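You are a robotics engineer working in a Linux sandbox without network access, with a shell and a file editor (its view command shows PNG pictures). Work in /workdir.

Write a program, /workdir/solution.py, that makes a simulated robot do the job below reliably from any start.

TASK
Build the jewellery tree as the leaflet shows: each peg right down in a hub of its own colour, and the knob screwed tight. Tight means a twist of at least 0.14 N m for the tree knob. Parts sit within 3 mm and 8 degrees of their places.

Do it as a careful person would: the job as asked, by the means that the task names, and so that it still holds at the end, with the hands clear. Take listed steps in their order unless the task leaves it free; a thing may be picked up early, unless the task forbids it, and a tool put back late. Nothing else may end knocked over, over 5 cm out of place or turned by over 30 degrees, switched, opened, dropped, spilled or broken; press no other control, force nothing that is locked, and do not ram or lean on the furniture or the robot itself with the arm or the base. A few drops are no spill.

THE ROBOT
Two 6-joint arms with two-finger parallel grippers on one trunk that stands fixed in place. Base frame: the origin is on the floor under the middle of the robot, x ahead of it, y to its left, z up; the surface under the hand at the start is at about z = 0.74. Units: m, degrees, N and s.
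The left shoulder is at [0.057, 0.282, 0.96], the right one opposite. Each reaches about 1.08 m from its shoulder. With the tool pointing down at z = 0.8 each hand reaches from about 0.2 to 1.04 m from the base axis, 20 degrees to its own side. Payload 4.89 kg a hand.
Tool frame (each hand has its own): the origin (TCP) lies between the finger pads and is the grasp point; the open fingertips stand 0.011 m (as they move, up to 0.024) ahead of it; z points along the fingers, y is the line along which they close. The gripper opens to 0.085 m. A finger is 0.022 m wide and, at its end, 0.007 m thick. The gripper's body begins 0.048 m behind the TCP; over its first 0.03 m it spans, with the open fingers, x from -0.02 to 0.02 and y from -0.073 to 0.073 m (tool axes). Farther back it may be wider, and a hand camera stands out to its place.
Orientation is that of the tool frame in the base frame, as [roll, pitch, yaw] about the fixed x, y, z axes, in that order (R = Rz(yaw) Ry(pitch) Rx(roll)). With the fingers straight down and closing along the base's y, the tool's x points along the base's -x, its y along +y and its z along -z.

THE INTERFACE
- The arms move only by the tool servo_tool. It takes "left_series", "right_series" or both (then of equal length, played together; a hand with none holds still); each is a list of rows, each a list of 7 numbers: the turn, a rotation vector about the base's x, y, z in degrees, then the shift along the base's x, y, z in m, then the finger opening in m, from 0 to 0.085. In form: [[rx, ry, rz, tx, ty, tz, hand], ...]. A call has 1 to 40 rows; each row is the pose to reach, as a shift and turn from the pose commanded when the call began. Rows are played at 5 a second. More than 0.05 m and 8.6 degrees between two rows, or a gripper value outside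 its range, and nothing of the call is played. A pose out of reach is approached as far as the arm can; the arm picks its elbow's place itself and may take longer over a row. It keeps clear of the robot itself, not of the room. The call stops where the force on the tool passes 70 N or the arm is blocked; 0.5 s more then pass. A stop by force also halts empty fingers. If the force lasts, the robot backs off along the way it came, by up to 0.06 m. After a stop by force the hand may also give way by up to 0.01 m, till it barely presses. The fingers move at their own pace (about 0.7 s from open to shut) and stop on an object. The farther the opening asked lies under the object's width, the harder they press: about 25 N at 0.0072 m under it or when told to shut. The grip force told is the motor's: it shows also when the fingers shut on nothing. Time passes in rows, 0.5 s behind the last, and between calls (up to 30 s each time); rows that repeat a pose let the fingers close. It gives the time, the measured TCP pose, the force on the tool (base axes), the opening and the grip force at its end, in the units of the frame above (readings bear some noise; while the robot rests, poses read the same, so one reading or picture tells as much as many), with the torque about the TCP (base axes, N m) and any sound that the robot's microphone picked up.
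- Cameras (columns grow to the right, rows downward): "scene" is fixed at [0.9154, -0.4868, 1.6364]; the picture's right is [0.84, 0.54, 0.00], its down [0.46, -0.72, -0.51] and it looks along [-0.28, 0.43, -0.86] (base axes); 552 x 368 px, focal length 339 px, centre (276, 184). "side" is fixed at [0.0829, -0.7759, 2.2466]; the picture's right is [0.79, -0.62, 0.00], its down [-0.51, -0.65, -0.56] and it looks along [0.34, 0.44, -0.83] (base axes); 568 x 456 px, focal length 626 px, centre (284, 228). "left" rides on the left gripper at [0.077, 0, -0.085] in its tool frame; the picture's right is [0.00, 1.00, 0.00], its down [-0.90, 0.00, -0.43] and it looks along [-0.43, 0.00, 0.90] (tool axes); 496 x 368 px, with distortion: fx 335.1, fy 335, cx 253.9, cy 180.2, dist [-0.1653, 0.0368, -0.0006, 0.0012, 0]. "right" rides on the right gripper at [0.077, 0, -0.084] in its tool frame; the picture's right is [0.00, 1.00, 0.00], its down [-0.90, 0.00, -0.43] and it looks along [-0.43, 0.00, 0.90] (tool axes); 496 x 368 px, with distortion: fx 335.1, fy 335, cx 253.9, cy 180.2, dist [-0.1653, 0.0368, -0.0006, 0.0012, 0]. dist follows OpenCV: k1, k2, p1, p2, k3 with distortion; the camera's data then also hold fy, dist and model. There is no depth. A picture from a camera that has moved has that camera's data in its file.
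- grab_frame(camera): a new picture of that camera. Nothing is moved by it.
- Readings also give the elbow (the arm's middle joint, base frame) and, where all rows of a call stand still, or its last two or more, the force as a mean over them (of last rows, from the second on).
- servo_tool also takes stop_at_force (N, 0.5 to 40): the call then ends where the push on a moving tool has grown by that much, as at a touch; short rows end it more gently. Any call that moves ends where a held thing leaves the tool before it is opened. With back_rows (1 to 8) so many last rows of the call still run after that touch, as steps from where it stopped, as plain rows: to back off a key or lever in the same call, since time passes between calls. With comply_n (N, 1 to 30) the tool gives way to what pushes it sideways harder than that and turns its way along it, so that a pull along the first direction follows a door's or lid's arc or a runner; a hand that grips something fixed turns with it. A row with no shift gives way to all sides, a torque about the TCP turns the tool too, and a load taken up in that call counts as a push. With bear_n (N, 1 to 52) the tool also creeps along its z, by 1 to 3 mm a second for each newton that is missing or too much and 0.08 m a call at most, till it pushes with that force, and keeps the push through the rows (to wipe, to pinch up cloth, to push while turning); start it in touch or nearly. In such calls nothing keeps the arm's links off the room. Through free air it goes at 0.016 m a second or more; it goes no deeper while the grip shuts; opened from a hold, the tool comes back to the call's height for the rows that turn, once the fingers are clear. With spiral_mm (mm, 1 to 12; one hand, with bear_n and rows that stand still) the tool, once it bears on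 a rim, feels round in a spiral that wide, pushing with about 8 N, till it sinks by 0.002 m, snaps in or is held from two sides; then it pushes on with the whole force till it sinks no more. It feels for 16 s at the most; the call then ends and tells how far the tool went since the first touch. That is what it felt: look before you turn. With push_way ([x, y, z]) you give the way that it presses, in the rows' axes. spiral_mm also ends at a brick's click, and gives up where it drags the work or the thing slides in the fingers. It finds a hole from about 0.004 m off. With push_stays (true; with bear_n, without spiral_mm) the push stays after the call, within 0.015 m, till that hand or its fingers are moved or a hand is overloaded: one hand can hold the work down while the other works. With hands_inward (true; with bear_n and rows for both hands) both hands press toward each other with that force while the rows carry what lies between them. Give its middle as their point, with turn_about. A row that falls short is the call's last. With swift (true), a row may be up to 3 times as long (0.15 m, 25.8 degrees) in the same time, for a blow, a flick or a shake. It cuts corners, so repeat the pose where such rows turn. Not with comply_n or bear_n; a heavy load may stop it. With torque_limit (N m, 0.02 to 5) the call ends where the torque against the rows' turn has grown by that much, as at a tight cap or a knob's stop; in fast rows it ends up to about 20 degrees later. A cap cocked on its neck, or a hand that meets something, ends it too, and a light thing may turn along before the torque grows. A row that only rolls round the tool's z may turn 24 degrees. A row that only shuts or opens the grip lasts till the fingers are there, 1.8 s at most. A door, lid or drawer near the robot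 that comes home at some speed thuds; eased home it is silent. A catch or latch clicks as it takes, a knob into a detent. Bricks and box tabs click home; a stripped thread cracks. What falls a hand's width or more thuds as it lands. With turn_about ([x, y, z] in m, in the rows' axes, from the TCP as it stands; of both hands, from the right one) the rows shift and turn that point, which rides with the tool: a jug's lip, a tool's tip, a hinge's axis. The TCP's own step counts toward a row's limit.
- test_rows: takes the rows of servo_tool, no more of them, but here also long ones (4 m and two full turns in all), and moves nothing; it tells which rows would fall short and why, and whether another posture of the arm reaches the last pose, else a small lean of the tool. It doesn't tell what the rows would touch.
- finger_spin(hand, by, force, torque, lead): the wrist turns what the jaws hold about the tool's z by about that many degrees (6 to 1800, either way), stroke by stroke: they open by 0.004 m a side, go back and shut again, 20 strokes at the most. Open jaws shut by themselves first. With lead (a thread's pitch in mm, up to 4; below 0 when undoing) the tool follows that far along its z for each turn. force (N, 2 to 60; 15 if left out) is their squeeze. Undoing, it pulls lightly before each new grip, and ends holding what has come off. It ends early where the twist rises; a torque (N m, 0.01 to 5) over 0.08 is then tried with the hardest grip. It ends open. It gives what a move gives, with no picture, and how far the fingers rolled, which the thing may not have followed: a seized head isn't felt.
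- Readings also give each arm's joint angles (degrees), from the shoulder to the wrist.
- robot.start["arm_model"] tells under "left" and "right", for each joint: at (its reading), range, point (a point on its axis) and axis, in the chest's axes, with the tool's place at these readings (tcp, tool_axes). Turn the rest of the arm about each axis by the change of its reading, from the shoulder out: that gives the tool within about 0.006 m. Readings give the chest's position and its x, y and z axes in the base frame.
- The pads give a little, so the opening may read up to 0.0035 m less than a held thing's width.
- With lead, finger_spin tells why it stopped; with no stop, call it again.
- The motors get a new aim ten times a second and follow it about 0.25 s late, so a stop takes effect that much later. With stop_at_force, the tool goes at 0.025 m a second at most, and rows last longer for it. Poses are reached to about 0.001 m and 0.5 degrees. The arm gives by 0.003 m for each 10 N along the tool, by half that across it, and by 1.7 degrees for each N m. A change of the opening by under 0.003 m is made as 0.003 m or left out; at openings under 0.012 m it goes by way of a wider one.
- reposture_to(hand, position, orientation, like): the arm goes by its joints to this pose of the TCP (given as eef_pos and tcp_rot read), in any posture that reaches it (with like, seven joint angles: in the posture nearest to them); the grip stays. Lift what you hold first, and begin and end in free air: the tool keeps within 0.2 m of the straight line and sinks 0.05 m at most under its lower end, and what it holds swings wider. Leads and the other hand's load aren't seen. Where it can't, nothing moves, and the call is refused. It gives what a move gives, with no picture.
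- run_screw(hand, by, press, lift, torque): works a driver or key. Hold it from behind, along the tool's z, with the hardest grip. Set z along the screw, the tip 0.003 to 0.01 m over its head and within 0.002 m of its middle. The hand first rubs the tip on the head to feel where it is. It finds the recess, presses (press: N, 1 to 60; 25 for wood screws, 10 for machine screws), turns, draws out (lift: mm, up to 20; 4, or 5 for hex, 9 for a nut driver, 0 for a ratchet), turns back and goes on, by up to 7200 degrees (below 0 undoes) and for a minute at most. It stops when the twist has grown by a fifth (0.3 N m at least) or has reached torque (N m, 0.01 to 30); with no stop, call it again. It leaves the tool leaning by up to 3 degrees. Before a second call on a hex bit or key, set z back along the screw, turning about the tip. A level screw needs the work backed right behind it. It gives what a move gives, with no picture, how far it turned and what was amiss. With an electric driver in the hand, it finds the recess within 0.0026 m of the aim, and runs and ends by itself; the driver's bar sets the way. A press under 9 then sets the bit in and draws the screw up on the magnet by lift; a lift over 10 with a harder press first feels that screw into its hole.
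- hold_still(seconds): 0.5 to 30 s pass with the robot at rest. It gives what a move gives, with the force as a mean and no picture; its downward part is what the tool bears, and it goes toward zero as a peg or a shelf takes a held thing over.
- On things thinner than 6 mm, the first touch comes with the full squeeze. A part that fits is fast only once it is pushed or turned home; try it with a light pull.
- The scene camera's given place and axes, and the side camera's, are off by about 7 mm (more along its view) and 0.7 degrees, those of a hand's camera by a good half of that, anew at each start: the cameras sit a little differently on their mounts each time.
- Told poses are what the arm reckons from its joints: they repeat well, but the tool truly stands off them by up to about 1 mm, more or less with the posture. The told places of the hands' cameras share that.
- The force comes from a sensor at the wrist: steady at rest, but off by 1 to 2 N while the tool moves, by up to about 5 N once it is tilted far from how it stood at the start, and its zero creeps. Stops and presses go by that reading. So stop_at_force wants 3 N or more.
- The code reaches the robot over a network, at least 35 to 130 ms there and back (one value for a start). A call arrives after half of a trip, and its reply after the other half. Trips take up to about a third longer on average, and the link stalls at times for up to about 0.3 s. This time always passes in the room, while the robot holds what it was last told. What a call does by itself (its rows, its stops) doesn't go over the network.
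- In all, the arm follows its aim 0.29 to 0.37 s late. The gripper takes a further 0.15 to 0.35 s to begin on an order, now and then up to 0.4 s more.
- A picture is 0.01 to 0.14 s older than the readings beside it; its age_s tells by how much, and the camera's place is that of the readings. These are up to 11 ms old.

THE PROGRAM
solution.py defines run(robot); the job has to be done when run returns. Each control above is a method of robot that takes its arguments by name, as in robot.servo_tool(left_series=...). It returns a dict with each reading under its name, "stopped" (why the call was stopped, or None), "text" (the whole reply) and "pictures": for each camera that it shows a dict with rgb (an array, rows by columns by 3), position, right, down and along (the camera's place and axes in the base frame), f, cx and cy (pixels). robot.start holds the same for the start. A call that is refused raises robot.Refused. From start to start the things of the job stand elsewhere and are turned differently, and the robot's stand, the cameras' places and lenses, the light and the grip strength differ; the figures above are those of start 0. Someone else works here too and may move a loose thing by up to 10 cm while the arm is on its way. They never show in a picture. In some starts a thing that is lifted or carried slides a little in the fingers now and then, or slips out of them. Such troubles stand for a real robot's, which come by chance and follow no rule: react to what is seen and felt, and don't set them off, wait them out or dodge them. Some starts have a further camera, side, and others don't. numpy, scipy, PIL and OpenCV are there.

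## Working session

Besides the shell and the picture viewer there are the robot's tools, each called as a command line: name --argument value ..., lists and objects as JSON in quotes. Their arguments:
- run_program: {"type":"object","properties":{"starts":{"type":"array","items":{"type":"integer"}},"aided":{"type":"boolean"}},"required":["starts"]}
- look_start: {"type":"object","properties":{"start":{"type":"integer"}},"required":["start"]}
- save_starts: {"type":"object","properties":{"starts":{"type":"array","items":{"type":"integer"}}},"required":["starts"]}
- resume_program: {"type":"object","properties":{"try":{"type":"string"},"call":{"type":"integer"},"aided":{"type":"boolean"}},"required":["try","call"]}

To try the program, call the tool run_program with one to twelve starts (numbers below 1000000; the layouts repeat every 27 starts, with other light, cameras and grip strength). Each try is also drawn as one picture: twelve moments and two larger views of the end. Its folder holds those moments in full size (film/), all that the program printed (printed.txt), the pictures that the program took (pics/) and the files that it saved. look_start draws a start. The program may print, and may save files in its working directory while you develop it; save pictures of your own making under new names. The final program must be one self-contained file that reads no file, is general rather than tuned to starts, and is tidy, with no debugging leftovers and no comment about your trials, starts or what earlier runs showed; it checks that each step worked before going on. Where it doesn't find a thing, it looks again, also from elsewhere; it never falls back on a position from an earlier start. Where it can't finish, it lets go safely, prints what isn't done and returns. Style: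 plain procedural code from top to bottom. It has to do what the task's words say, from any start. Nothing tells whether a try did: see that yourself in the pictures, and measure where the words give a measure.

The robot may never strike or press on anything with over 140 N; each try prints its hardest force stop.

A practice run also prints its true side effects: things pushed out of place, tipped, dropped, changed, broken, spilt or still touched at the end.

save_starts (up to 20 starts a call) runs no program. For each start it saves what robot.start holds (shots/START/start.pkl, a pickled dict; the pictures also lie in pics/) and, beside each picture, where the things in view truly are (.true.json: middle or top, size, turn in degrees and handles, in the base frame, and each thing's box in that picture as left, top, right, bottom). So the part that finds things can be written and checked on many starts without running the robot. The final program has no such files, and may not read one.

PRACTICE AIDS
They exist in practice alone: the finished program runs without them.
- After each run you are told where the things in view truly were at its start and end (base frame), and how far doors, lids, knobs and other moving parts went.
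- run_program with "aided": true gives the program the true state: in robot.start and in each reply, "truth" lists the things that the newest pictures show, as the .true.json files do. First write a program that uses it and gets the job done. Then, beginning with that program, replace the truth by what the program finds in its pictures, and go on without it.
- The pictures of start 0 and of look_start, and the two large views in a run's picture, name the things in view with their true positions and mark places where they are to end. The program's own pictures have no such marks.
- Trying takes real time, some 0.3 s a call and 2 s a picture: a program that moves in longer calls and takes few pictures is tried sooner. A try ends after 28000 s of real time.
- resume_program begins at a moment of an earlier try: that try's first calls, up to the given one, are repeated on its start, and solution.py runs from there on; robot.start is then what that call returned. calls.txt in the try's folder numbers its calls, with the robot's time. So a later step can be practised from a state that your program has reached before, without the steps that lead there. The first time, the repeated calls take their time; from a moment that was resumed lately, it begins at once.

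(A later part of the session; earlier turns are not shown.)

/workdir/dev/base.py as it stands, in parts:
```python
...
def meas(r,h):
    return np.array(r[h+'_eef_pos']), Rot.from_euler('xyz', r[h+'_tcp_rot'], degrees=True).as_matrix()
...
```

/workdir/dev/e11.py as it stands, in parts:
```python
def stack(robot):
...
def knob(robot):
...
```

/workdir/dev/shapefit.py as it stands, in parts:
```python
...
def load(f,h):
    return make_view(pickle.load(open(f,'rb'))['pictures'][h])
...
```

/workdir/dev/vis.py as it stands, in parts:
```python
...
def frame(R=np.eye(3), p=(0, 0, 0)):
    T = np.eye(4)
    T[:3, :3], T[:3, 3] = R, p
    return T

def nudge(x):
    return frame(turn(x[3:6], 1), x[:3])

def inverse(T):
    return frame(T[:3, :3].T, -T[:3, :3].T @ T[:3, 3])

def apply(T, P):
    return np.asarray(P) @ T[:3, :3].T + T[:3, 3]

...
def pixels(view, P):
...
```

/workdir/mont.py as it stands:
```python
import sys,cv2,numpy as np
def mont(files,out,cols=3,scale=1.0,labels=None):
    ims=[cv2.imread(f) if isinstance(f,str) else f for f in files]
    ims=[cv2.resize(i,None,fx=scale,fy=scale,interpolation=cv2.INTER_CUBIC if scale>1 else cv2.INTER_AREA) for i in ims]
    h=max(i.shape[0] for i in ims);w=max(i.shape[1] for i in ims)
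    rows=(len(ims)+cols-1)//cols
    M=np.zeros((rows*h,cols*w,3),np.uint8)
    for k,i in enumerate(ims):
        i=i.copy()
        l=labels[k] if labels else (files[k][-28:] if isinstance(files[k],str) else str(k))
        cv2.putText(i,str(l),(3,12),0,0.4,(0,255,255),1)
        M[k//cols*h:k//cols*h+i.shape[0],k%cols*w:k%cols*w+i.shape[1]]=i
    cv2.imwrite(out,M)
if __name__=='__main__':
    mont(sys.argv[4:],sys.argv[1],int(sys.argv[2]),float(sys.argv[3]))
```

View /workdir/tmp/a.png

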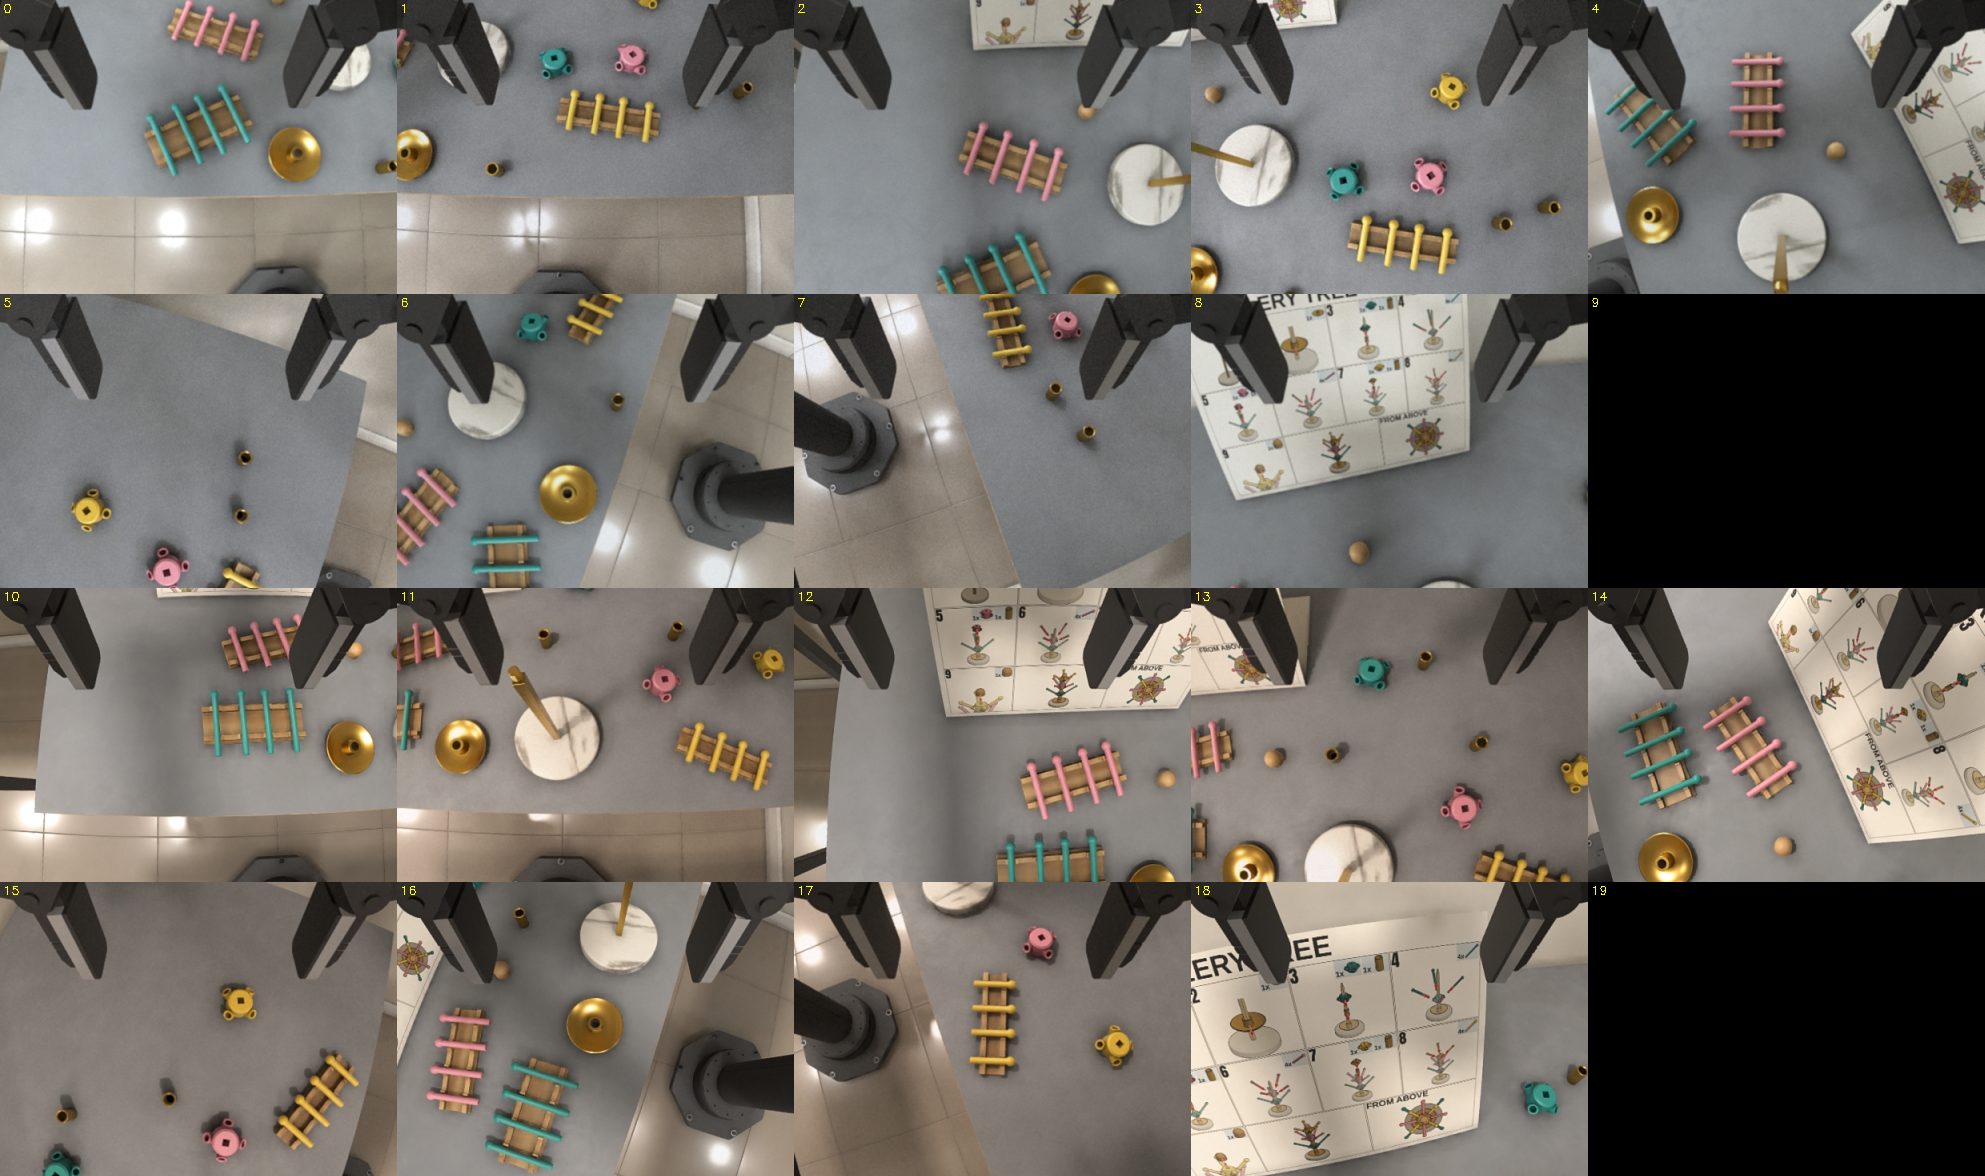

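```bash
cd /workdir; ls runs/006_start0 | grep pkl; cat dev/handgrid.py; cat dev/e2.py
```

```text
g0.pkl
g10.pkl
g20.pkl
g40.pkl
h0.pkl
h0_r.pkl
h1.pkl
h1_r.pkl
h2.pkl
h2_r.pkl
h3.pkl
h3_r.pkl
h4.pkl
h4_r.pkl
h5.pkl
h5_r.pkl
lift.pkl
from shapefit import *
from base import meas
HE=nudge([-.00495,.00341,.00933,-.41,.21,-.19])
ims=[]
for n,plane in (('h1','x'),('h2','y'),('h4','y'),('h5','y')):
    v=load(f'/workdir/runs/006_start0/{n}.pkl','right'); r=pickle.load(open(f'/workdir/runs/006_start0/{n}_r.pkl','rb'))
    p,R=meas(r,'left'); T=inverse(v['told']@HE)@frame(R,p)
    a,z=np.meshgrid(np.arange(-.12,.16 if plane=='x' else .12,.0004),np.arange(-.32,.04,.0004))
    P=np.stack([a,0*a,z] if plane=='x' else [0*a,a,z],-1)
    uv=pixels(v,apply(T,P)).astype(np.float32)
    im=cv2.remap((255*(v['rgb'][:,:,::-1]/255)**.55).astype(np.uint8),uv[...,0],uv[...,1],cv2.INTER_CUBIC)
    for k in range(0,im.shape[1],50): im[::4,k]=(0,0,255); cv2.putText(im,str(round(-120+k*.4)),(k,30),0,.4,(255,0,0))
    for k in range(0,im.shape[0],50): im[k,::4]=(0,0,255); cv2.putText(im,str(round(-320+k*.4)),(0,k),0,.4,(255,0,0))
    ims.append(im)
cv2.imwrite('/workdir/tmp/a.png',np.hstack(ims[:3]))
def run(robot):
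    init(robot)
    def view(h,name,t,dist,yaw,pitch,up=0.1):
        p,R=look_at(h,t,dist,yaw,pitch,up)
        r=move(h,p,R,hold=2); q=snap(h,name); pickle.dump(r,open(name+'_r.pkl','wb'))
        print(name,p.round(3),[t['name'] for t in q['truth']['things']] if isinstance(q['truth'],dict) else [t['name'] for t in q['truth']])
    h='right'
    move('left',[0.55,0.42,1.1])
    for name,t in (('yhub',[0.727,-0.42,0.765]),('phub',[0.854,-0.336,0.765]),('spacer',[0.838,-0.265,0.765])):
        view(h,name+'0',t,0.14,0,-20,0.1)
        view(h,name+'1',t,0.15,0,25,0.1)
        view(h,name+'2',t,0.15,45,25,0.1)
    view(h,'ypeg0',[0.59,-0.31,0.76],0.16,0,-20,0.1)
    view(h,'ypeg1',[0.59,-0.31,0.76],0.16,0,25,0.1)
    view(h,'ypeg2',[0.59,-0.31,0.76],0.16,70,25,0.1)
    move(h,[0.55,-0.2,1.0],down(0))
    view(h,'dish0',[0.572,0,0.755],0.16,0,-10,0.1)
    view(h,'dish1',[0.572,0,0.755],0.16,0,25,0.1)
    view(h,'dish2',[0.572,0,0.755],0.17,70,40,0.1)
    view(h,'foot0',[0.712,0.017,0.78],0.28,70,35,0.1)
    view(h,'rod0',[0.712,0.017,1.0],0.2,70,50,0.1)
    view(h,'rod1',[0.712,0.017,1.0],0.14,70,60,0.1)
    view(h,'rod2',[0.712,0.017,1.0],0.14,45,40,0.1)
    view(h,'rod3',[0.712,0.017,1.0],0.14,0,0,0.1)
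    view(h,'rod4',[0.712,0.017,1.0],0.14,0,-25,0.0)
    move(h,[0.55,-0.4,1.12],down(0))
    h='left'
    move(h,[0.8,0.25,1.1])
    view(h,'knob0',[0.83,0.05,0.755],0.16,-90,0,0.1)
    view(h,'knob1',[0.83,0.05,0.755],0.16,-90,35,0.1)
    move(h,[0.65,0.25,0.95],down(0))
    view(h,'tpeg0',[0.63,0.22,0.76],0.18,0,-20,0.1)
    view(h,'tpeg1',[0.63,0.24,0.76],0.18,-90,30,0.1)
```

```bash
cd /workdir; cat dev/e3.py; cat > dev/handgrid2.py <<'EOF'
from shapefit import *
from base import meas
HE=nudge([-.00495,.00341,.00933,-.41,.21,-.19])
ims=[]
for n,rn,plane in (('h1','h1','x'),('h2','h2','y'),('g40','h5','y'),('g10','h5','y')):
    v=load(f'/workdir/runs/006_start0/{n}.pkl','right'); r=pickle.load(open(f'/workdir/runs/006_start0/{rn}_r.pkl','rb'))
    p,R=meas(r,'left'); T=inverse(v['told']@HE)@frame(R,p); print(n,inverse(T)[:3,3])
    a,z=np.meshgrid(np.arange(-.1,.11 if plane=='x' else .1,.0004),np.arange(-.2,.04,.0004))
    P=np.stack([a,0*a,z] if plane=='x' else [0*a,a,z],-1)
    uv=pixels(v,apply(T,P)).astype(np.float32)
    im=cv2.remap((255*(v['rgb'][:,:,::-1]/255)**.55).astype(np.uint8),uv[...,0],uv[...,1],cv2.INTER_CUBIC)
    for k in range(0,im.shape[1],50): im[::4,k]=(0,0,255); cv2.putText(im,str(round(-100+k*.4)),(k,30),0,.4,(255,0,0))
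    for k in range(0,im.shape[0],50): im[k,::4]=(0,0,255); cv2.putText(im,str(round(-200+k*.4)),(0,k),0,.4,(255,0,0))
    ims.append(im)
cv2.imwrite('/workdir/tmp/a.png',np.hstack(ims))
EOF
cd dev; python3 handgrid2.py
```

```text
def run(robot):
    init(robot)
    def foot():
        t=S['r']['truth']; t=t['things'] if isinstance(t,dict) else t
        f=[x for x in t if 'foot' in x['name']][0]; print('foot',f['centre'],f['yaw'],f['tilt'],S['r']['right_eef_pos'],S['r']['right_ft_force'],S['r']['right_wrist_torque'],S['r']['right_finger_gap'],S['r']['right_grasp_force']); return np.array(f['centre'])*[1,1,0],f['yaw']
    h='right'
    move('left',[0.5,0.4,1.1],down(0),g=0.085); foot()
    move(h,[0.6,-0.05,1.05],down(2,48),g=0.04); foot()
    for x in (0.62,0.64,0.66,0.68):
        move(h,[x,0.017,0.93]); c,w=foot()
    move(h,c+[-0.04,0,0.93]); c,w=foot()
    move(h,c+[-0.01,0,0.93],hold=3); c,w=foot()
    c=c+[-0.01,0,0]
    move(h,g=0.0,hold=5); foot()
    move(h,c+[0,0,0.942],step=0.004,hold=4); foot()
    move(h,[0.79,-0.005,0.942],down(50,48),step=0.01,hold=4); foot()
    move(h,[0.79,-0.005,0.93],step=0.004,hold=4); foot()
    move(h,g=0.04,hold=4); foot()
    move(h,[0.74,-0.06,0.95]); move(h,[0.6,-0.2,1.1],down(0)); foot()
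h1 [ 0.01422336 -0.34713422 -0.13688503]
h2 [ 0.34689446  0.01446407 -0.13736565]Traceback (most recent call last):
  File "/workdir/dev/handgrid2.py", line 6, in <module>
    v=load(f'/workdir/runs/006_start0/{n}.pkl','right'); r=pickle.load(open(f'/workdir/runs/006_start0/{rn}_r.pkl','rb'))
  File "/workdir/dev/shapefit.py", line 5, in load
    return make_view(pickle.load(open(f,'rb'))['pictures'][h])
                     ~~~~~~~~~~~~~~~~~~~~~~~~~~~~~~~~~~~~~^^^
KeyError: 'right'
```

View /workdir/tmp/a.png

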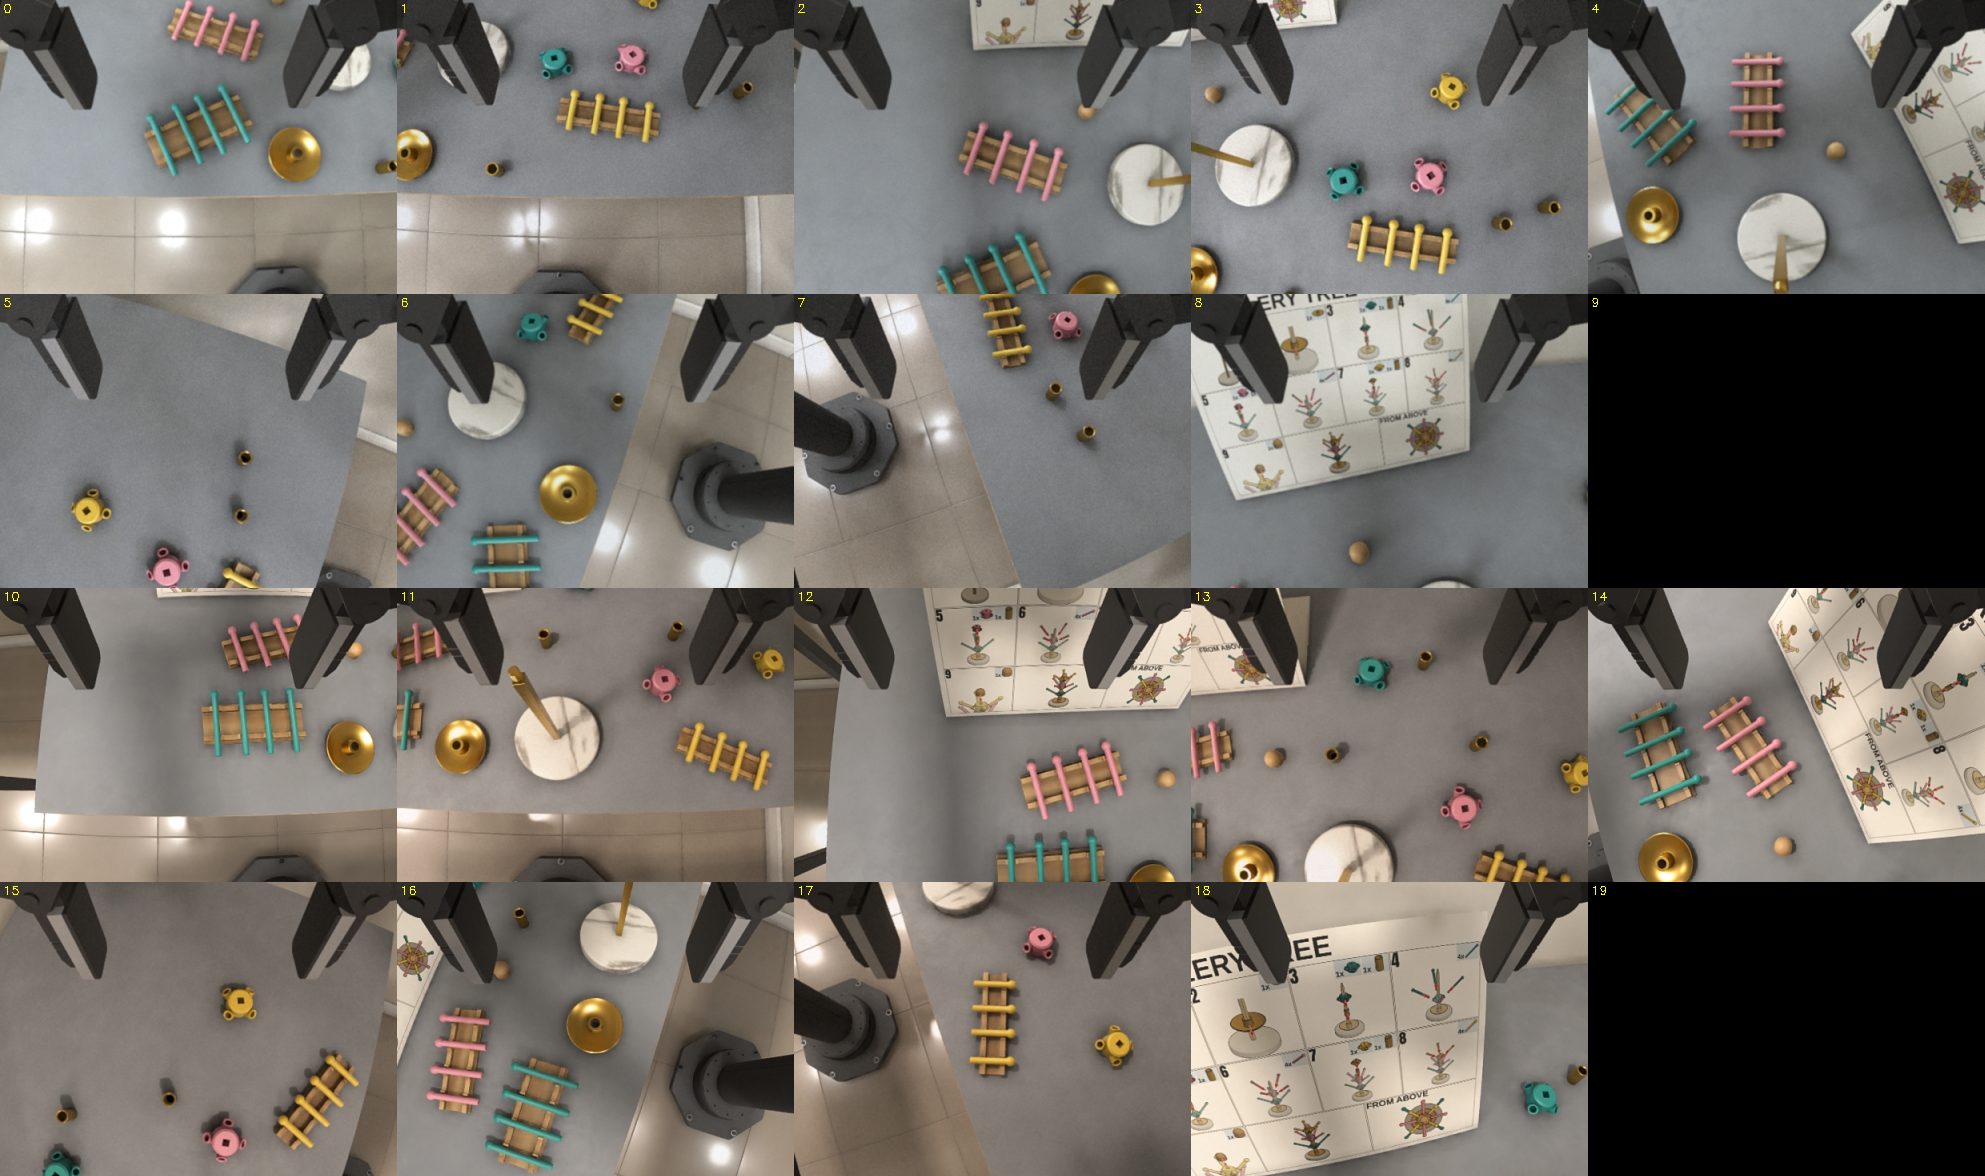

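```bash
cd /workdir; cat runs/006_start0/solution.py | sed -n '/^def run/,$p'; sed -i "s/('g40','h5','y'),('g10','h5','y')/('h4','h4','y'),('h5','h5','y')/" dev/handgrid2.py; cd dev; python3 handgrid2.py
```

```text
def run(robot):
    init(robot)
    move('left',[0.50,0.12,1.0],down(0))
    p,R=look_at('right',[0.48,0.12,1.10],0.36,90,65,0.1); print(p)
    r=move('right',p,R,hold=2); print(r['text'])
    def shot(name):
        r=robot.hold_still(seconds=0.5); pickle.dump(r,open(name+'_r.pkl','wb')); snap('right',name)
    shot('h0')
    move('left',g=0.0,hold=4); shot('h1'); snap('left','g0')
    move('left',R=down(90),g=0.085); shot('h2')
    move('left',g=0.04,hold=4); shot('h3'); snap('left','g40')
    move('left',g=0.02,hold=4); shot('h4'); snap('left','g20')
    move('left',R=down(-90),g=0.01); shot('h5'); snap('left','g10')
    move('left',[0.5,0.4,1.1],down(0),g=0.085)
    h='right'
    move(h,[0.6,-0.05,1.05],down(2,35),g=0.04)
    move(h,[0.66,0.017,0.93])
    r=move(h,[0.712,0.017,0.90],hold=3); print('free',r['right_ft_force'],r['right_wrist_torque'])
    r=move(h,g=0.0,hold=5); print('grip',r['right_ft_force'],r['right_finger_gap'],r['right_grasp_force'])
    r=move(h,[0.712,0.017,0.912],step=0.004,hold=4); print('lift',r['right_ft_force'],r['right_wrist_torque'],r['right_eef_pos']); snap(h,'lift')
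    r=move(h,[0.79,-0.005,0.912],down(50,35),step=0.01,hold=4); print('lift',r['right_ft_force'],r['right_wrist_torque'])
    r=move(h,[0.79,-0.005,0.90],step=0.004,hold=4); print('down',r['right_ft_force'])
    r=move(h,g=0.04,hold=4); print('open',r['right_ft_force'])
    move(h,[0.74,-0.06,0.95]); move(h,[0.6,-0.2,1.1],down(0))
    print(robot.test_rows(right_series=[[0,0,0,0.2,0,0,0.04],[0,0,0,0.5,0,0,0.04]]))
h1 [ 0.01422336 -0.34713422 -0.13688503]
h2 [ 0.34689446  0.01446407 -0.13736565]
h4 [ 0.34689463  0.01446372 -0.13726541]
h5 [-0.34729199 -0.01651554 -0.13572228]
```

View /workdir/tmp/a.png

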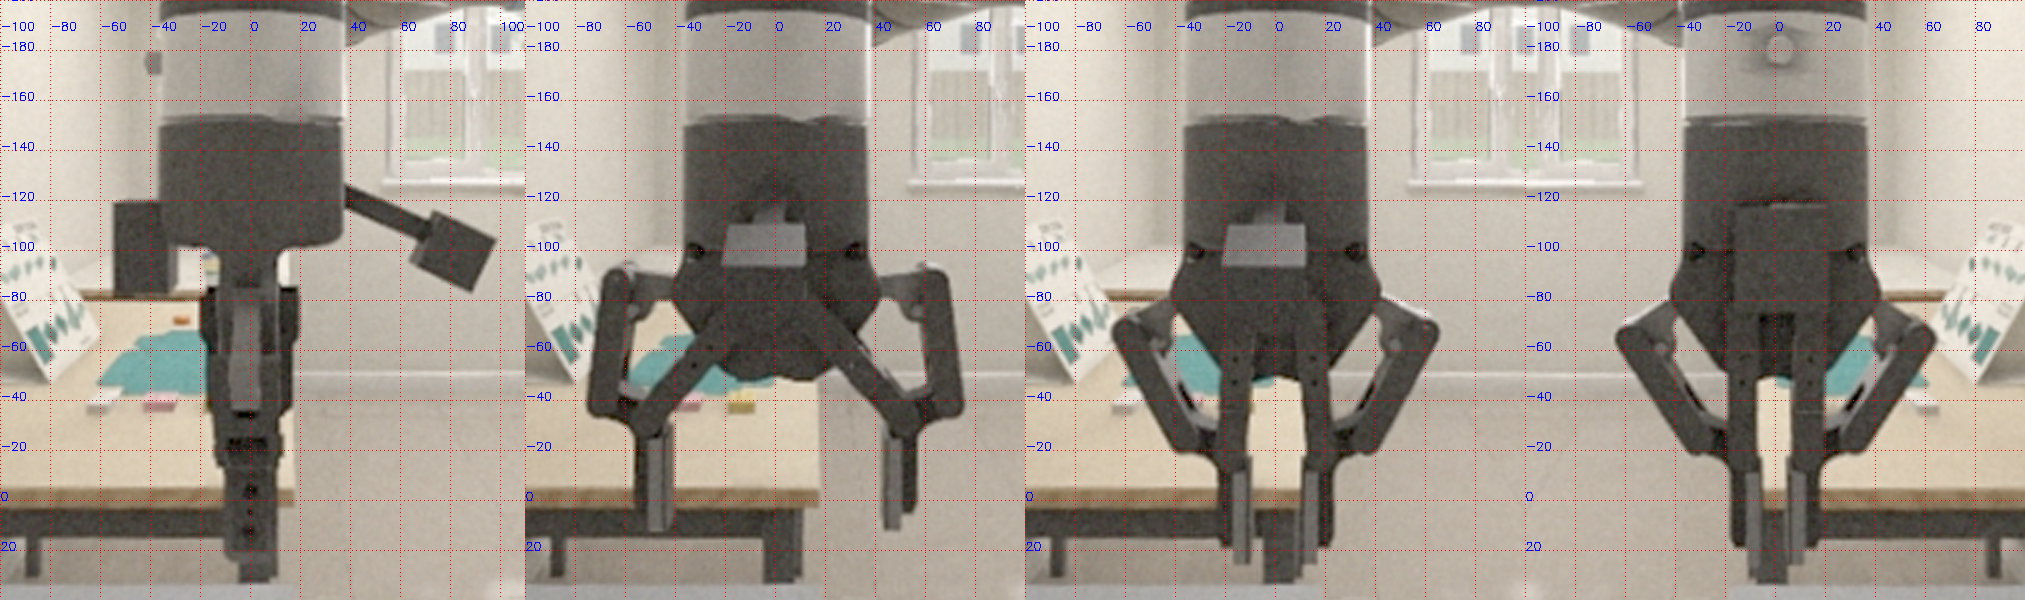

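```bash
mkdir -p /workdir/src; cd /workdir/src; cat > p1_geometry.py <<'EOF'
"""Builds the jewellery tree: dish, three tiers of spacer, hub and four pegs, then the knob.

Parts are found by fitting their shapes to the hand cameras' pictures. Every move is planned
against a model of the arm, the hand and the things on the table. Units: m, degrees, N.
"""
import functools
import itertools
import math

import cv2
import numpy as np
from scipy.ndimage import map_coordinates
from scipy.sparse.csgraph import dijkstra
from scipy.spatial.transform import Rotation

X, Y, Z = np.eye(3)
norm = np.linalg.norm


# ---------------------------------------------------------------- frames and solids

def unit(v):
    v = np.asarray(v, float)
    return v / np.maximum(norm(v, axis=-1, keepdims=True), 1e-12)


def turn(axis, degrees):
    return Rotation.from_rotvec(np.asarray(axis, float) * degrees, degrees=True).as_matrix()


def turn_of(R):
    return Rotation.from_matrix(R).as_rotvec(degrees=True)


def heading(degrees):
    return np.array([math.cos(math.radians(degrees)), math.sin(math.radians(degrees)), 0.0])


def bearing(v):
    return math.degrees(math.atan2(v[1], v[0]))


def frame(R=np.eye(3), p=(0, 0, 0)):
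    T = np.eye(4)
    T[:3, :3], T[:3, 3] = R, p
    return T


def nudge(x):
    return frame(turn(x[3:6], 1), x[:3])


def inverse(T):
    return frame(T[:3, :3].T, -T[:3, :3].T @ T[:3, 3])


def apply(T, P):
    return np.asarray(P) @ T[:3, :3].T + T[:3, 3]


def shifted(T, by):
    T = np.array(T)
    T[..., :3, 3] += by
    return T


def pointing(yaw, pitch=0.0):
    """Tool axes with the fingers down, then swung by pitch toward the heading yaw."""
    return turn(Z, yaw) @ turn(Y, -pitch) @ np.diag([-1.0, 1.0, -1.0])


def cone(a, b, ra, rb=None, rims=(1, 1), sides=8):
    """rims: which end circles show as edges; sides: edge points along each flank."""
    a, b = np.array(a, float), np.array(b, float)
    return dict(form='cone', a=a, b=b, axis=unit(b - a), length=norm(b - a),
                ra=ra, rb=ra if rb is None else rb, rims=rims, sides=sides)


def ball(centre, r):
    return dict(form='ball', a=np.array(centre, float), ra=r)


def block(centre, half, R=np.eye(3)):
    return dict(form='block', a=np.array(centre, float), half=np.array(half, float), R=R)


def ring(centre, axis, r):
    """A circular edge without a body."""
    return dict(form='ring', a=np.array(centre, float), axis=np.array(axis, float), ra=r)


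def crease(a, b, points=8):
    """A straight edge without a body."""
    return dict(form='crease', a=np.array(a, float), b=np.array(b, float), sides=points)


def circle(centre, axis, r, points):
    u = unit(np.cross(axis, X if abs(axis[0]) < 0.8 else Y))
    v = np.cross(axis, u)
    angle = np.linspace(0, 2 * np.pi, points, endpoint=False)[:, None]
    return centre + r * (np.cos(angle) * u + np.sin(angle) * v), np.cos(angle) * v - np.sin(angle) * u


def distance(solids, P):
    """Signed distance from each point to the nearest solid."""
    best = np.full(len(P), np.inf)
    for s in solids:
        o = P - s['a']
        if s['form'] == 'ball':
            best = np.minimum(best, norm(o, axis=1) - s['ra'])
            continue
        if s['form'] == 'block':
            out = np.abs(o @ s['R']) - s['half']
        elif s['form'] == 'cone':
            h = o @ s['axis']
            r = np.sqrt(np.maximum(np.einsum('ij,ij->i', o, o) - h * h, 0))
            out = np.c_[r - np.interp(h, [0, s['length']], [s['ra'], s['rb']]), np.maximum(-h, h - s['length'])]
        else:
            continue
        best = np.minimum(best, norm(np.maximum(out, 0), axis=1) + np.minimum(out.max(1), 0))
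    return best


def beads(solids):
    """Rows of x, y, z, radius: balls that fill the solids, with points on their corners and rims."""
    rows = []

    def add(P, r):
        rows.append(np.c_[P, np.broadcast_to(r, len(P))])

    for s in solids:
        if s['form'] == 'ball':
            add([s['a']], s['ra'])
        elif s['form'] == 'block':
            r = s['half'].min()
            ticks = [np.linspace(r - h, h - r, 1 + math.ceil(2 * (h - r) / max(r, 0.005) - 0.2)) for h in s['half']]
            add(s['a'] + np.array(list(itertools.product(*ticks))) @ s['R'].T, r)
            add(s['a'] + np.array(list(itertools.product(*[(-h, h) for h in s['half']]))) @ s['R'].T, 0.0)
        elif s['form'] == 'cone':
            r = min(s['ra'], s['rb'], s['length'] / 2)
            add(s['a'] + np.outer(np.linspace(r, s['length'] - r, math.ceil(s['length'] / max(r, 0.004))), s['axis']), r)
            for centre, radius in ((s['a'], s['ra']), (s['b'], s['rb'])):
                add(circle(centre, s['axis'], radius, 8 + int(500 * radius))[0], 0.0)
    return np.concatenate(rows)


def ray_depth(solids, eye, dirs, shrink=0.0):
    """How far each ray from the eye runs before it meets a solid."""
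    best = np.full(len(dirs), np.inf)
    with np.errstate(divide='ignore', invalid='ignore'):
        for s in solids:
            o = eye - s['a']
            if s['form'] == 'ball':
                m = -dirs @ o
                t = m - np.sqrt(m * m - o @ o + (s['ra'] - shrink) ** 2)
            elif s['form'] == 'block':
                o, d = o @ s['R'], dirs @ s['R']
                t1, t2 = (shrink - s['half'] - o) / d, (s['half'] - shrink - o) / d
                t = np.minimum(t1, t2).max(1)
                t = np.where(t < np.maximum(t1, t2).min(1), t, np.nan)
            elif s['form'] == 'cone':
                slope = (s['rb'] - s['ra']) / s['length']
                oz, dz = o @ s['axis'], dirs @ s['axis']
                r = s['ra'] - shrink + slope * oz
                A, B, C = 1 - dz * dz * (1 + slope ** 2), dirs @ o - (oz + r * slope) * dz, o @ o - oz * oz - r * r
                root = np.sqrt(B * B - A * C)
                t = np.full(len(dirs), np.nan)
                for q in ((-B - root) / A, (-B + root) / A):
                    t = np.fmin(t, np.where(np.abs(oz + q * dz - s['length'] / 2) < s['length'] / 2 - shrink, q, np.nan))
                for h in (shrink, s['length'] - shrink):
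                    q = (h - oz) / dz
                    t = np.fmin(t, np.where(A * q * q + 2 * B * q + C < 0, q, np.nan))
            else:
                continue
            best = np.fmin(best, np.where(t > 0, t, np.nan))
    return best


def contours(solids, eye):
    """Points and tangents of all edges and flanks of the solids as seen from the eye."""
    parts = []

    def round_edge(centre, axis, r):
        parts.append(circle(centre, axis, r, 24 if r < 0.0095 else 48 if r < 0.03 else 96))

    def straight_edge(a, b, n):
        parts.append((a + np.outer((np.arange(n) + 0.5) / n, b - a), np.tile(unit(b - a), (n, 1))))

    for s in solids:
        o = eye - s['a']
        if s['form'] == 'ring':
            round_edge(s['a'], s['axis'], s['ra'])
        elif s['form'] == 'crease':
            straight_edge(s['a'], s['b'], s['sides'])
        elif s['form'] == 'ball':
            q = s['ra'] ** 2 / (o @ o)
            round_edge(s['a'] + o * q, unit(o), s['ra'] * math.sqrt(max(1 - q, 0)))
        elif s['form'] == 'cone':
            for centre, r, shown in zip((s['a'], s['b']), (s['ra'], s['rb']), s['rims']):
                if shown:
                    round_edge(centre, s['axis'], r)
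            h = o @ s['axis']
            radial = o - h * s['axis']
            cos = (s['ra'] + (s['rb'] - s['ra']) * h / s['length']) / max(norm(radial), 1e-9)
            if s['sides'] and abs(cos) < 1:
                sideways = math.sqrt(1 - cos * cos) * np.cross(s['axis'], unit(radial))
                for n in (cos * unit(radial) + sideways, cos * unit(radial) - sideways):
                    straight_edge(s['a'] + s['ra'] * n, s['b'] + s['rb'] * n, s['sides'])
    return np.concatenate([p for p, _ in parts]), np.concatenate([t for _, t in parts])


EOF
cat > p2_shapes.py <<'EOF'
# ---------------------------------------------------------------- the kit, as in the leaflet

TABLE = 0.74
TIERS = ('teal', 'pink', 'yellow')
PEG_LENGTH = dict(teal=0.11, pink=0.09, yellow=0.07)
SOCKET_BEARING = dict(teal=45, pink=0, yellow=45)       # from a face of the square bore
SOCKET_MOUTH = np.array([0.0283, 0.0, 0.0212])
SOCKET_RISE = 40.0
SOCKET_DEPTH = 0.0173
PEG_RADIUS, BALL_RADIUS = 0.005, 0.0075
RACK_HEIGHT = 0.019                                     # of a peg's axis on its rack
FOOT_RADIUS, ROD_SHOULDER, ROD_TOP = 0.068, 0.2525, 0.268
HEIGHT = dict(foot=0.022, dish=0.024, spacer=0.036, hub=0.034, knob=0.026)
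KNOB_TORQUE = 0.14


def family(kind):
    return kind.split()[-1]


def socket(colour, k):
    """Frame of a hub's socket: the origin in its mouth, z pointing out of it."""
    swing = turn(Z, SOCKET_BEARING[colour] + 90 * k)
    return frame(swing @ turn(Y, 90 - SOCKET_RISE), swing @ SOCKET_MOUTH)


@functools.cache
def shape(kind):
    """The solids of a thing. The origin is the middle of its underside, or a peg's tip; z is its axis."""
    colour, sort = kind.split()[0], family(kind)
    up = lambda z: (0, 0, z)
    quarters = [turn(Z, 90 * k) for k in range(4)]
    if sort == 'foot':
        a = 0.00485
        solids = [cone(up(0), up(HEIGHT['foot']), FOOT_RADIUS, sides=4),
                  block(up(ROD_SHOULDER / 2), (a, a, ROD_SHOULDER / 2)),
                  cone(up(ROD_SHOULDER), up(ROD_TOP - 0.0005), 0.0038, rims=(0, 1))]
        return solids + [crease(R @ (a, a, 0.03), R @ (a, a, ROD_SHOULDER), 60) for R in quarters]
    if sort == 'dish':
        return [cone(up(0.0005), up(0.0105), 0.02, 0.046, rims=(0, 1), sides=0),
                cone(up(0), up(HEIGHT['dish']), 0.012, rims=(0, 1), sides=6), ring(up(HEIGHT['dish']), Z, 0.0074)]
    if sort == 'spacer':
        return [cone(up(0), up(HEIGHT['spacer']), 0.0103, sides=16),
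                ring(up(0), Z, 0.0073), ring(up(HEIGHT['spacer']), Z, 0.0073)]
    if sort == 'knob':
        return [cone(up(0), up(0.016), 0.0138, rims=(1, 0)), ball(up(0.0116), 0.0139)]
    if sort == 'hub':
        top, a = HEIGHT['hub'], 0.0053
        solids = [cone(up(0), up(0.003), 0.017, 0.02, rims=(1, 0), sides=0),
                  cone(up(0.003), up(top - 0.003), 0.02),
                  cone(up(top - 0.003), up(top), 0.02, 0.017, rims=(0, 1), sides=0)]
        for k, R in enumerate(quarters):
            mouth, axis = socket(colour, k)[:3, 3], socket(colour, k)[:3, 2]
            solids += [cone(mouth - 0.016 * axis, mouth, 0.00815, rims=(0, 1)), ring(mouth, axis, 0.0052)]
            solids += [crease(R @ (a, -0.8 * a, z), R @ (a, 0.8 * a, z), 5) for z in (0, top)]
        return solids
    length = PEG_LENGTH[colour]
    if sort == 'peg':
        return [cone(up(0), up(length - BALL_RADIUS), PEG_RADIUS, rims=(1, 0), sides=24),
                ball(up(length - BALL_RADIUS), BALL_RADIUS)]
    if sort == 'rack':
        rails = [block((side * 0.22 * length, 0, 0.009), (0.0035, 0.082, 0.009)) for side in (-1, 1)]
        return rails + [block(up(0.0025), (0.22 * length + 0.006, 0.082, 0.0025))]


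@functools.cache
def shape_beads(kind):
    return beads(shape(kind))


@functools.cache
def bounds(kind):
    """Middle and half sizes of the box round a thing, in its own frame."""
    b = shape_beads(kind)
    low, high = (b[:, :3] - b[:, 3:]).min(0), (b[:, :3] + b[:, 3:]).max(0)
    return (low + high) / 2, (high - low) / 2


def middle(thing):
    return apply(thing['pose'], bounds(thing['kind'])[0])


EOF
cat > p3_arm.py <<'EOF'
# ---------------------------------------------------------------- the arms and hands

HANDS = ('left', 'right')
SHOULDER = np.array([0.06, -0.42, 0.96])                # the right arm; the left one is its mirror image
UPPER_ARM, FOREARM, WRIST_OFFSET, WRIST_LINK, TOOL_LENGTH = 0.425, 0.392, 0.134, 0.1, 0.242
JOINT_LOW = np.array([-100, -40, 14, -50, 18, -171.0])
JOINT_HIGH = np.array([100, 100, 150, 255, 162, 171.0])
MIRROR = dict(left=np.array([1.0, -1.0, 1.0, 1.0]), right=np.ones(4))
OPEN = 0.085
PAD_HALF_WIDTH = 0.011


def fingertip(gap):
    """How far the fingertips stand ahead of the TCP at this opening."""
    return 0.024 - 0.013 * (gap / OPEN) ** 2.2


@functools.cache
def hand_shape(gap):
    """The solids of a hand in its tool frame."""
    g, tip = gap / 2, fingertip(gap)
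    solids = [block((0, 0, -0.075), (0.015, 0.022, 0.027)), block((0, 0, -0.085), (0.015, 0.042, 0.015)),
              cone((0, 0, -0.1), (0, 0, -0.2), 0.0375), block((-0.042, 0, -0.101), (0.012, 0.017, 0.019)),
              block((0.081, 0, -0.099), (0.013, 0.013, 0.013), turn(Y, -25)),
              cone((0.037, 0, -0.122), (0.07, 0, -0.107), 0.005)]
    for side in (-1, 1):
        solids += [block((0, side * (g + 0.0036), tip - 0.01875), (PAD_HALF_WIDTH, 0.0036, 0.01875)),
                   block((0, side * (g + 0.0098), tip - 0.023), (0.0075, 0.0037, 0.017))]
        inner, outer = (g + 0.008, tip - 0.042), (g + 0.0265, tip - 0.05)
        knuckle = (0.056 + 0.16 * g, -0.062 - 0.56 * g)
        for a, b, width in (((0.013, -0.077), inner, 0.018), (inner, outer, 0.0135),
                            (outer, knuckle, 0.012), (knuckle, (0.031, -0.083), 0.009)):
            a, b = np.array([0, side * a[0], a[1]]), np.array([0, side * b[0], b[1]])
            along = unit(b - a)
            solids.append(block((a + b) / 2, (width, 0.0065, norm(b - a) / 2 + 0.005), np.c_[X, np.cross(along, X), along]))
    return solids


@functools.cache
def hand_beads(gap):
    return beads(hand_shape(gap))


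def mirrored(hand, T):
    return T * np.outer(MIRROR[hand], MIRROR[hand])


def dot(a, b):
    return (a * b).sum(-1)


def arm_axes(q1):
    zero = np.zeros_like(q1)
    return np.c_[np.cos(q1), np.sin(q1), zero], np.c_[-np.sin(q1), np.cos(q1), zero]


def in_plane(outward, angle):
    return np.sin(angle)[:, None] * outward + np.cos(angle)[:, None] * Z


def joints_for(hand, poses):
    """Joint angles for a series of tool poses, with the elbow up; NaN where one is out of reach."""
    T = mirrored(hand, np.reshape(poses, (-1, 4, 4)))
    tool_x, tool_z = T[:, :3, 0], T[:, :3, 2]
    wrist = T[:, :3, 3] - TOOL_LENGTH * tool_z - SHOULDER
    with np.errstate(invalid='ignore'):
        q1 = np.arctan2(wrist[:, 1], wrist[:, 0]) - np.arcsin(WRIST_OFFSET / norm(wrist[:, :2], axis=1))
        outward, inward = arm_axes(q1)
        lean = (np.arctan2(dot(tool_z, outward), tool_z[:, 2]) % (2 * np.pi)) - np.pi / 2
        link = in_plane(outward, lean)
        r, z = dot(wrist - WRIST_LINK * link, outward), (wrist - WRIST_LINK * link)[:, 2]
        q3 = np.arccos((r * r + z * z - UPPER_ARM ** 2 - FOREARM ** 2) / (2 * UPPER_ARM * FOREARM))
        q2 = np.arctan2(r, z) - np.arctan2(FOREARM * np.sin(q3), UPPER_ARM + FOREARM * np.cos(q3))
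        q6 = np.arctan2(dot(tool_x, np.cross(link, tool_z)), -dot(tool_x, link))
        q = np.degrees(np.c_[q1, q2, q3, q2 + q3 + np.pi / 2 - lean, np.arccos(dot(tool_z, inward)), q6])
    q[~((q > JOINT_LOW) & (q < JOINT_HIGH)).all(1)] = np.nan
    return q


def arm_pose(hand, joints):
    """For a series of joint angles: the tool poses, the balls that fill the arm, and their radii."""
    q1, q2, q3, q4, q5, q6 = np.radians(np.reshape(joints, (-1, 6))).T
    outward, inward = arm_axes(q1)
    lean = q2 + q3 - q4 + np.pi / 2
    link = in_plane(outward, lean)
    elbow = SHOULDER + UPPER_ARM * in_plane(outward, q2)
    bend = elbow + FOREARM * in_plane(outward, q2 + q3)
    knee = bend + WRIST_OFFSET * inward
    wrist = knee + WRIST_LINK * link
    tool_z = np.sin(q5)[:, None] * in_plane(outward, lean + np.pi / 2) + np.cos(q5)[:, None] * inward
    tool_x = np.sin(q6)[:, None] * np.cross(link, tool_z) - np.cos(q6)[:, None] * link
    T = np.tile(np.eye(4), (len(q1), 1, 1))
    T[:, :3] = np.stack([tool_x, np.cross(tool_z, tool_x), tool_z, wrist + TOOL_LENGTH * tool_z], -1)
    limbs = ((elbow, bend, 12, 0.048), (SHOULDER + 0.138 * inward, elbow + 0.138 * inward, 8, 0.068),
             (elbow, elbow + 0.138 * inward, 3, 0.068), (bend - 0.015 * inward, knee, 6, 0.05),
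             (knee - 0.025 * link, wrist, 5, 0.048), (wrist - 0.025 * tool_z, wrist + 0.05 * tool_z, 4, 0.046))
    centres = np.concatenate([np.linspace(a, b, n, axis=1) for a, b, n, _ in limbs], 1)
    return mirrored(hand, T), centres * MIRROR[hand][:3], np.concatenate([[r] * n for _, _, n, r in limbs])


EOF
cd /workdir; cat > tmp/t1.py <<'EOF'
exec(''.join(open(f'/workdir/src/{f}.py').read() for f in ('p1_geometry','p2_shapes','p3_arm')))
import pickle,glob
for d in sorted(glob.glob('/workdir/runs/019*/survey.pkl'))[:1]:
    for v in pickle.load(open(d,'rb')):
        T=frame(v['tool'][1],v['tool'][0]); q=joints_for(v['hand'],T)[0]; qr=np.delete(v['joints'],2)
        T2=arm_pose(v['hand'],qr)[0][0]
        print(v['hand'],qr,(q-qr).round(1),((T2-T)[:3,3]*1000).round(1),turn_of(T2[:3,:3]@T[:3,:3].T).round(2))
print(len(hand_beads(0.02)),{k:len(shape_beads(k)) for k in ('foot','dish','spacer','teal hub','teal peg','knob','teal rack')})
EOF
python3 tmp/t1.py
```

```text
left [-7.5 10.2 85.5 80.8 91.8 -7.2] [-0.  -0.   0.   0.   0.  -0.1] [ 0.2 -0.3 -0. ] [-0.02  0.01  0.05]
right [14.8 19.5 73.8 78.8 86.2 14.3] [-0.1 -0.   0.   0.   0.  -0. ] [-0.3  0.7 -0.4] [0.02 0.08 0.01]
left [-5.2 52.2 20.1 57.3 91.3 -5.1] [-0. -0. -0.  0. -0.  0.] [-0.1 -0.2 -0.4] [ 0.03  0.05 -0.09]
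right [11.1 61.7  1.4 48.6 87.2 10.7] [nan nan nan nan nan nan] [-0.  -0.1 -0.3] [-0.1   0.06  0.07]
left [ 2.8 44.9 36.1 76.4 75.8 72.4] [ 0.  -0.   0.1  0.   0.   0. ] [0.4 0.  0.3] [-0.03 -0.04  0.01]
right [-10.9  34.6  52.9  79.9  77.4  58.4] [-0.  -0.   0.   0.1 -0.  -0. ] [-0.2  0.1  0.1] [-0.04  0.05 -0.02]
left [ 20.8  18.9  75.6  84.6 101.3 -48.3] [ 0.  0. -0.  0.  0. -0.] [-0.1  0.   0.2] [-0.02 -0.01  0.02]
right [ -5.5   1.   98.5  95.7 104.1 -74.9] [-0.  -0.1  0.1  0.   0.  -0. ] [ 0.4  0.2 -0.1] [ 0.02  0.03 -0.03]
left [ 9.  56.9 16.9 83.6 89.9 -0.9] [ 0.  -0.1  0.2  0.2 -0.   0. ] [ 0.1  0.7 -0.5] [ 0.07  0.09 -0.  ]
521 {'foot': 166, 'dish': 81, 'spacer': 30, 'teal hub': 212, 'teal peg': 42, 'knob': 31, 'teal rack': 618}
```

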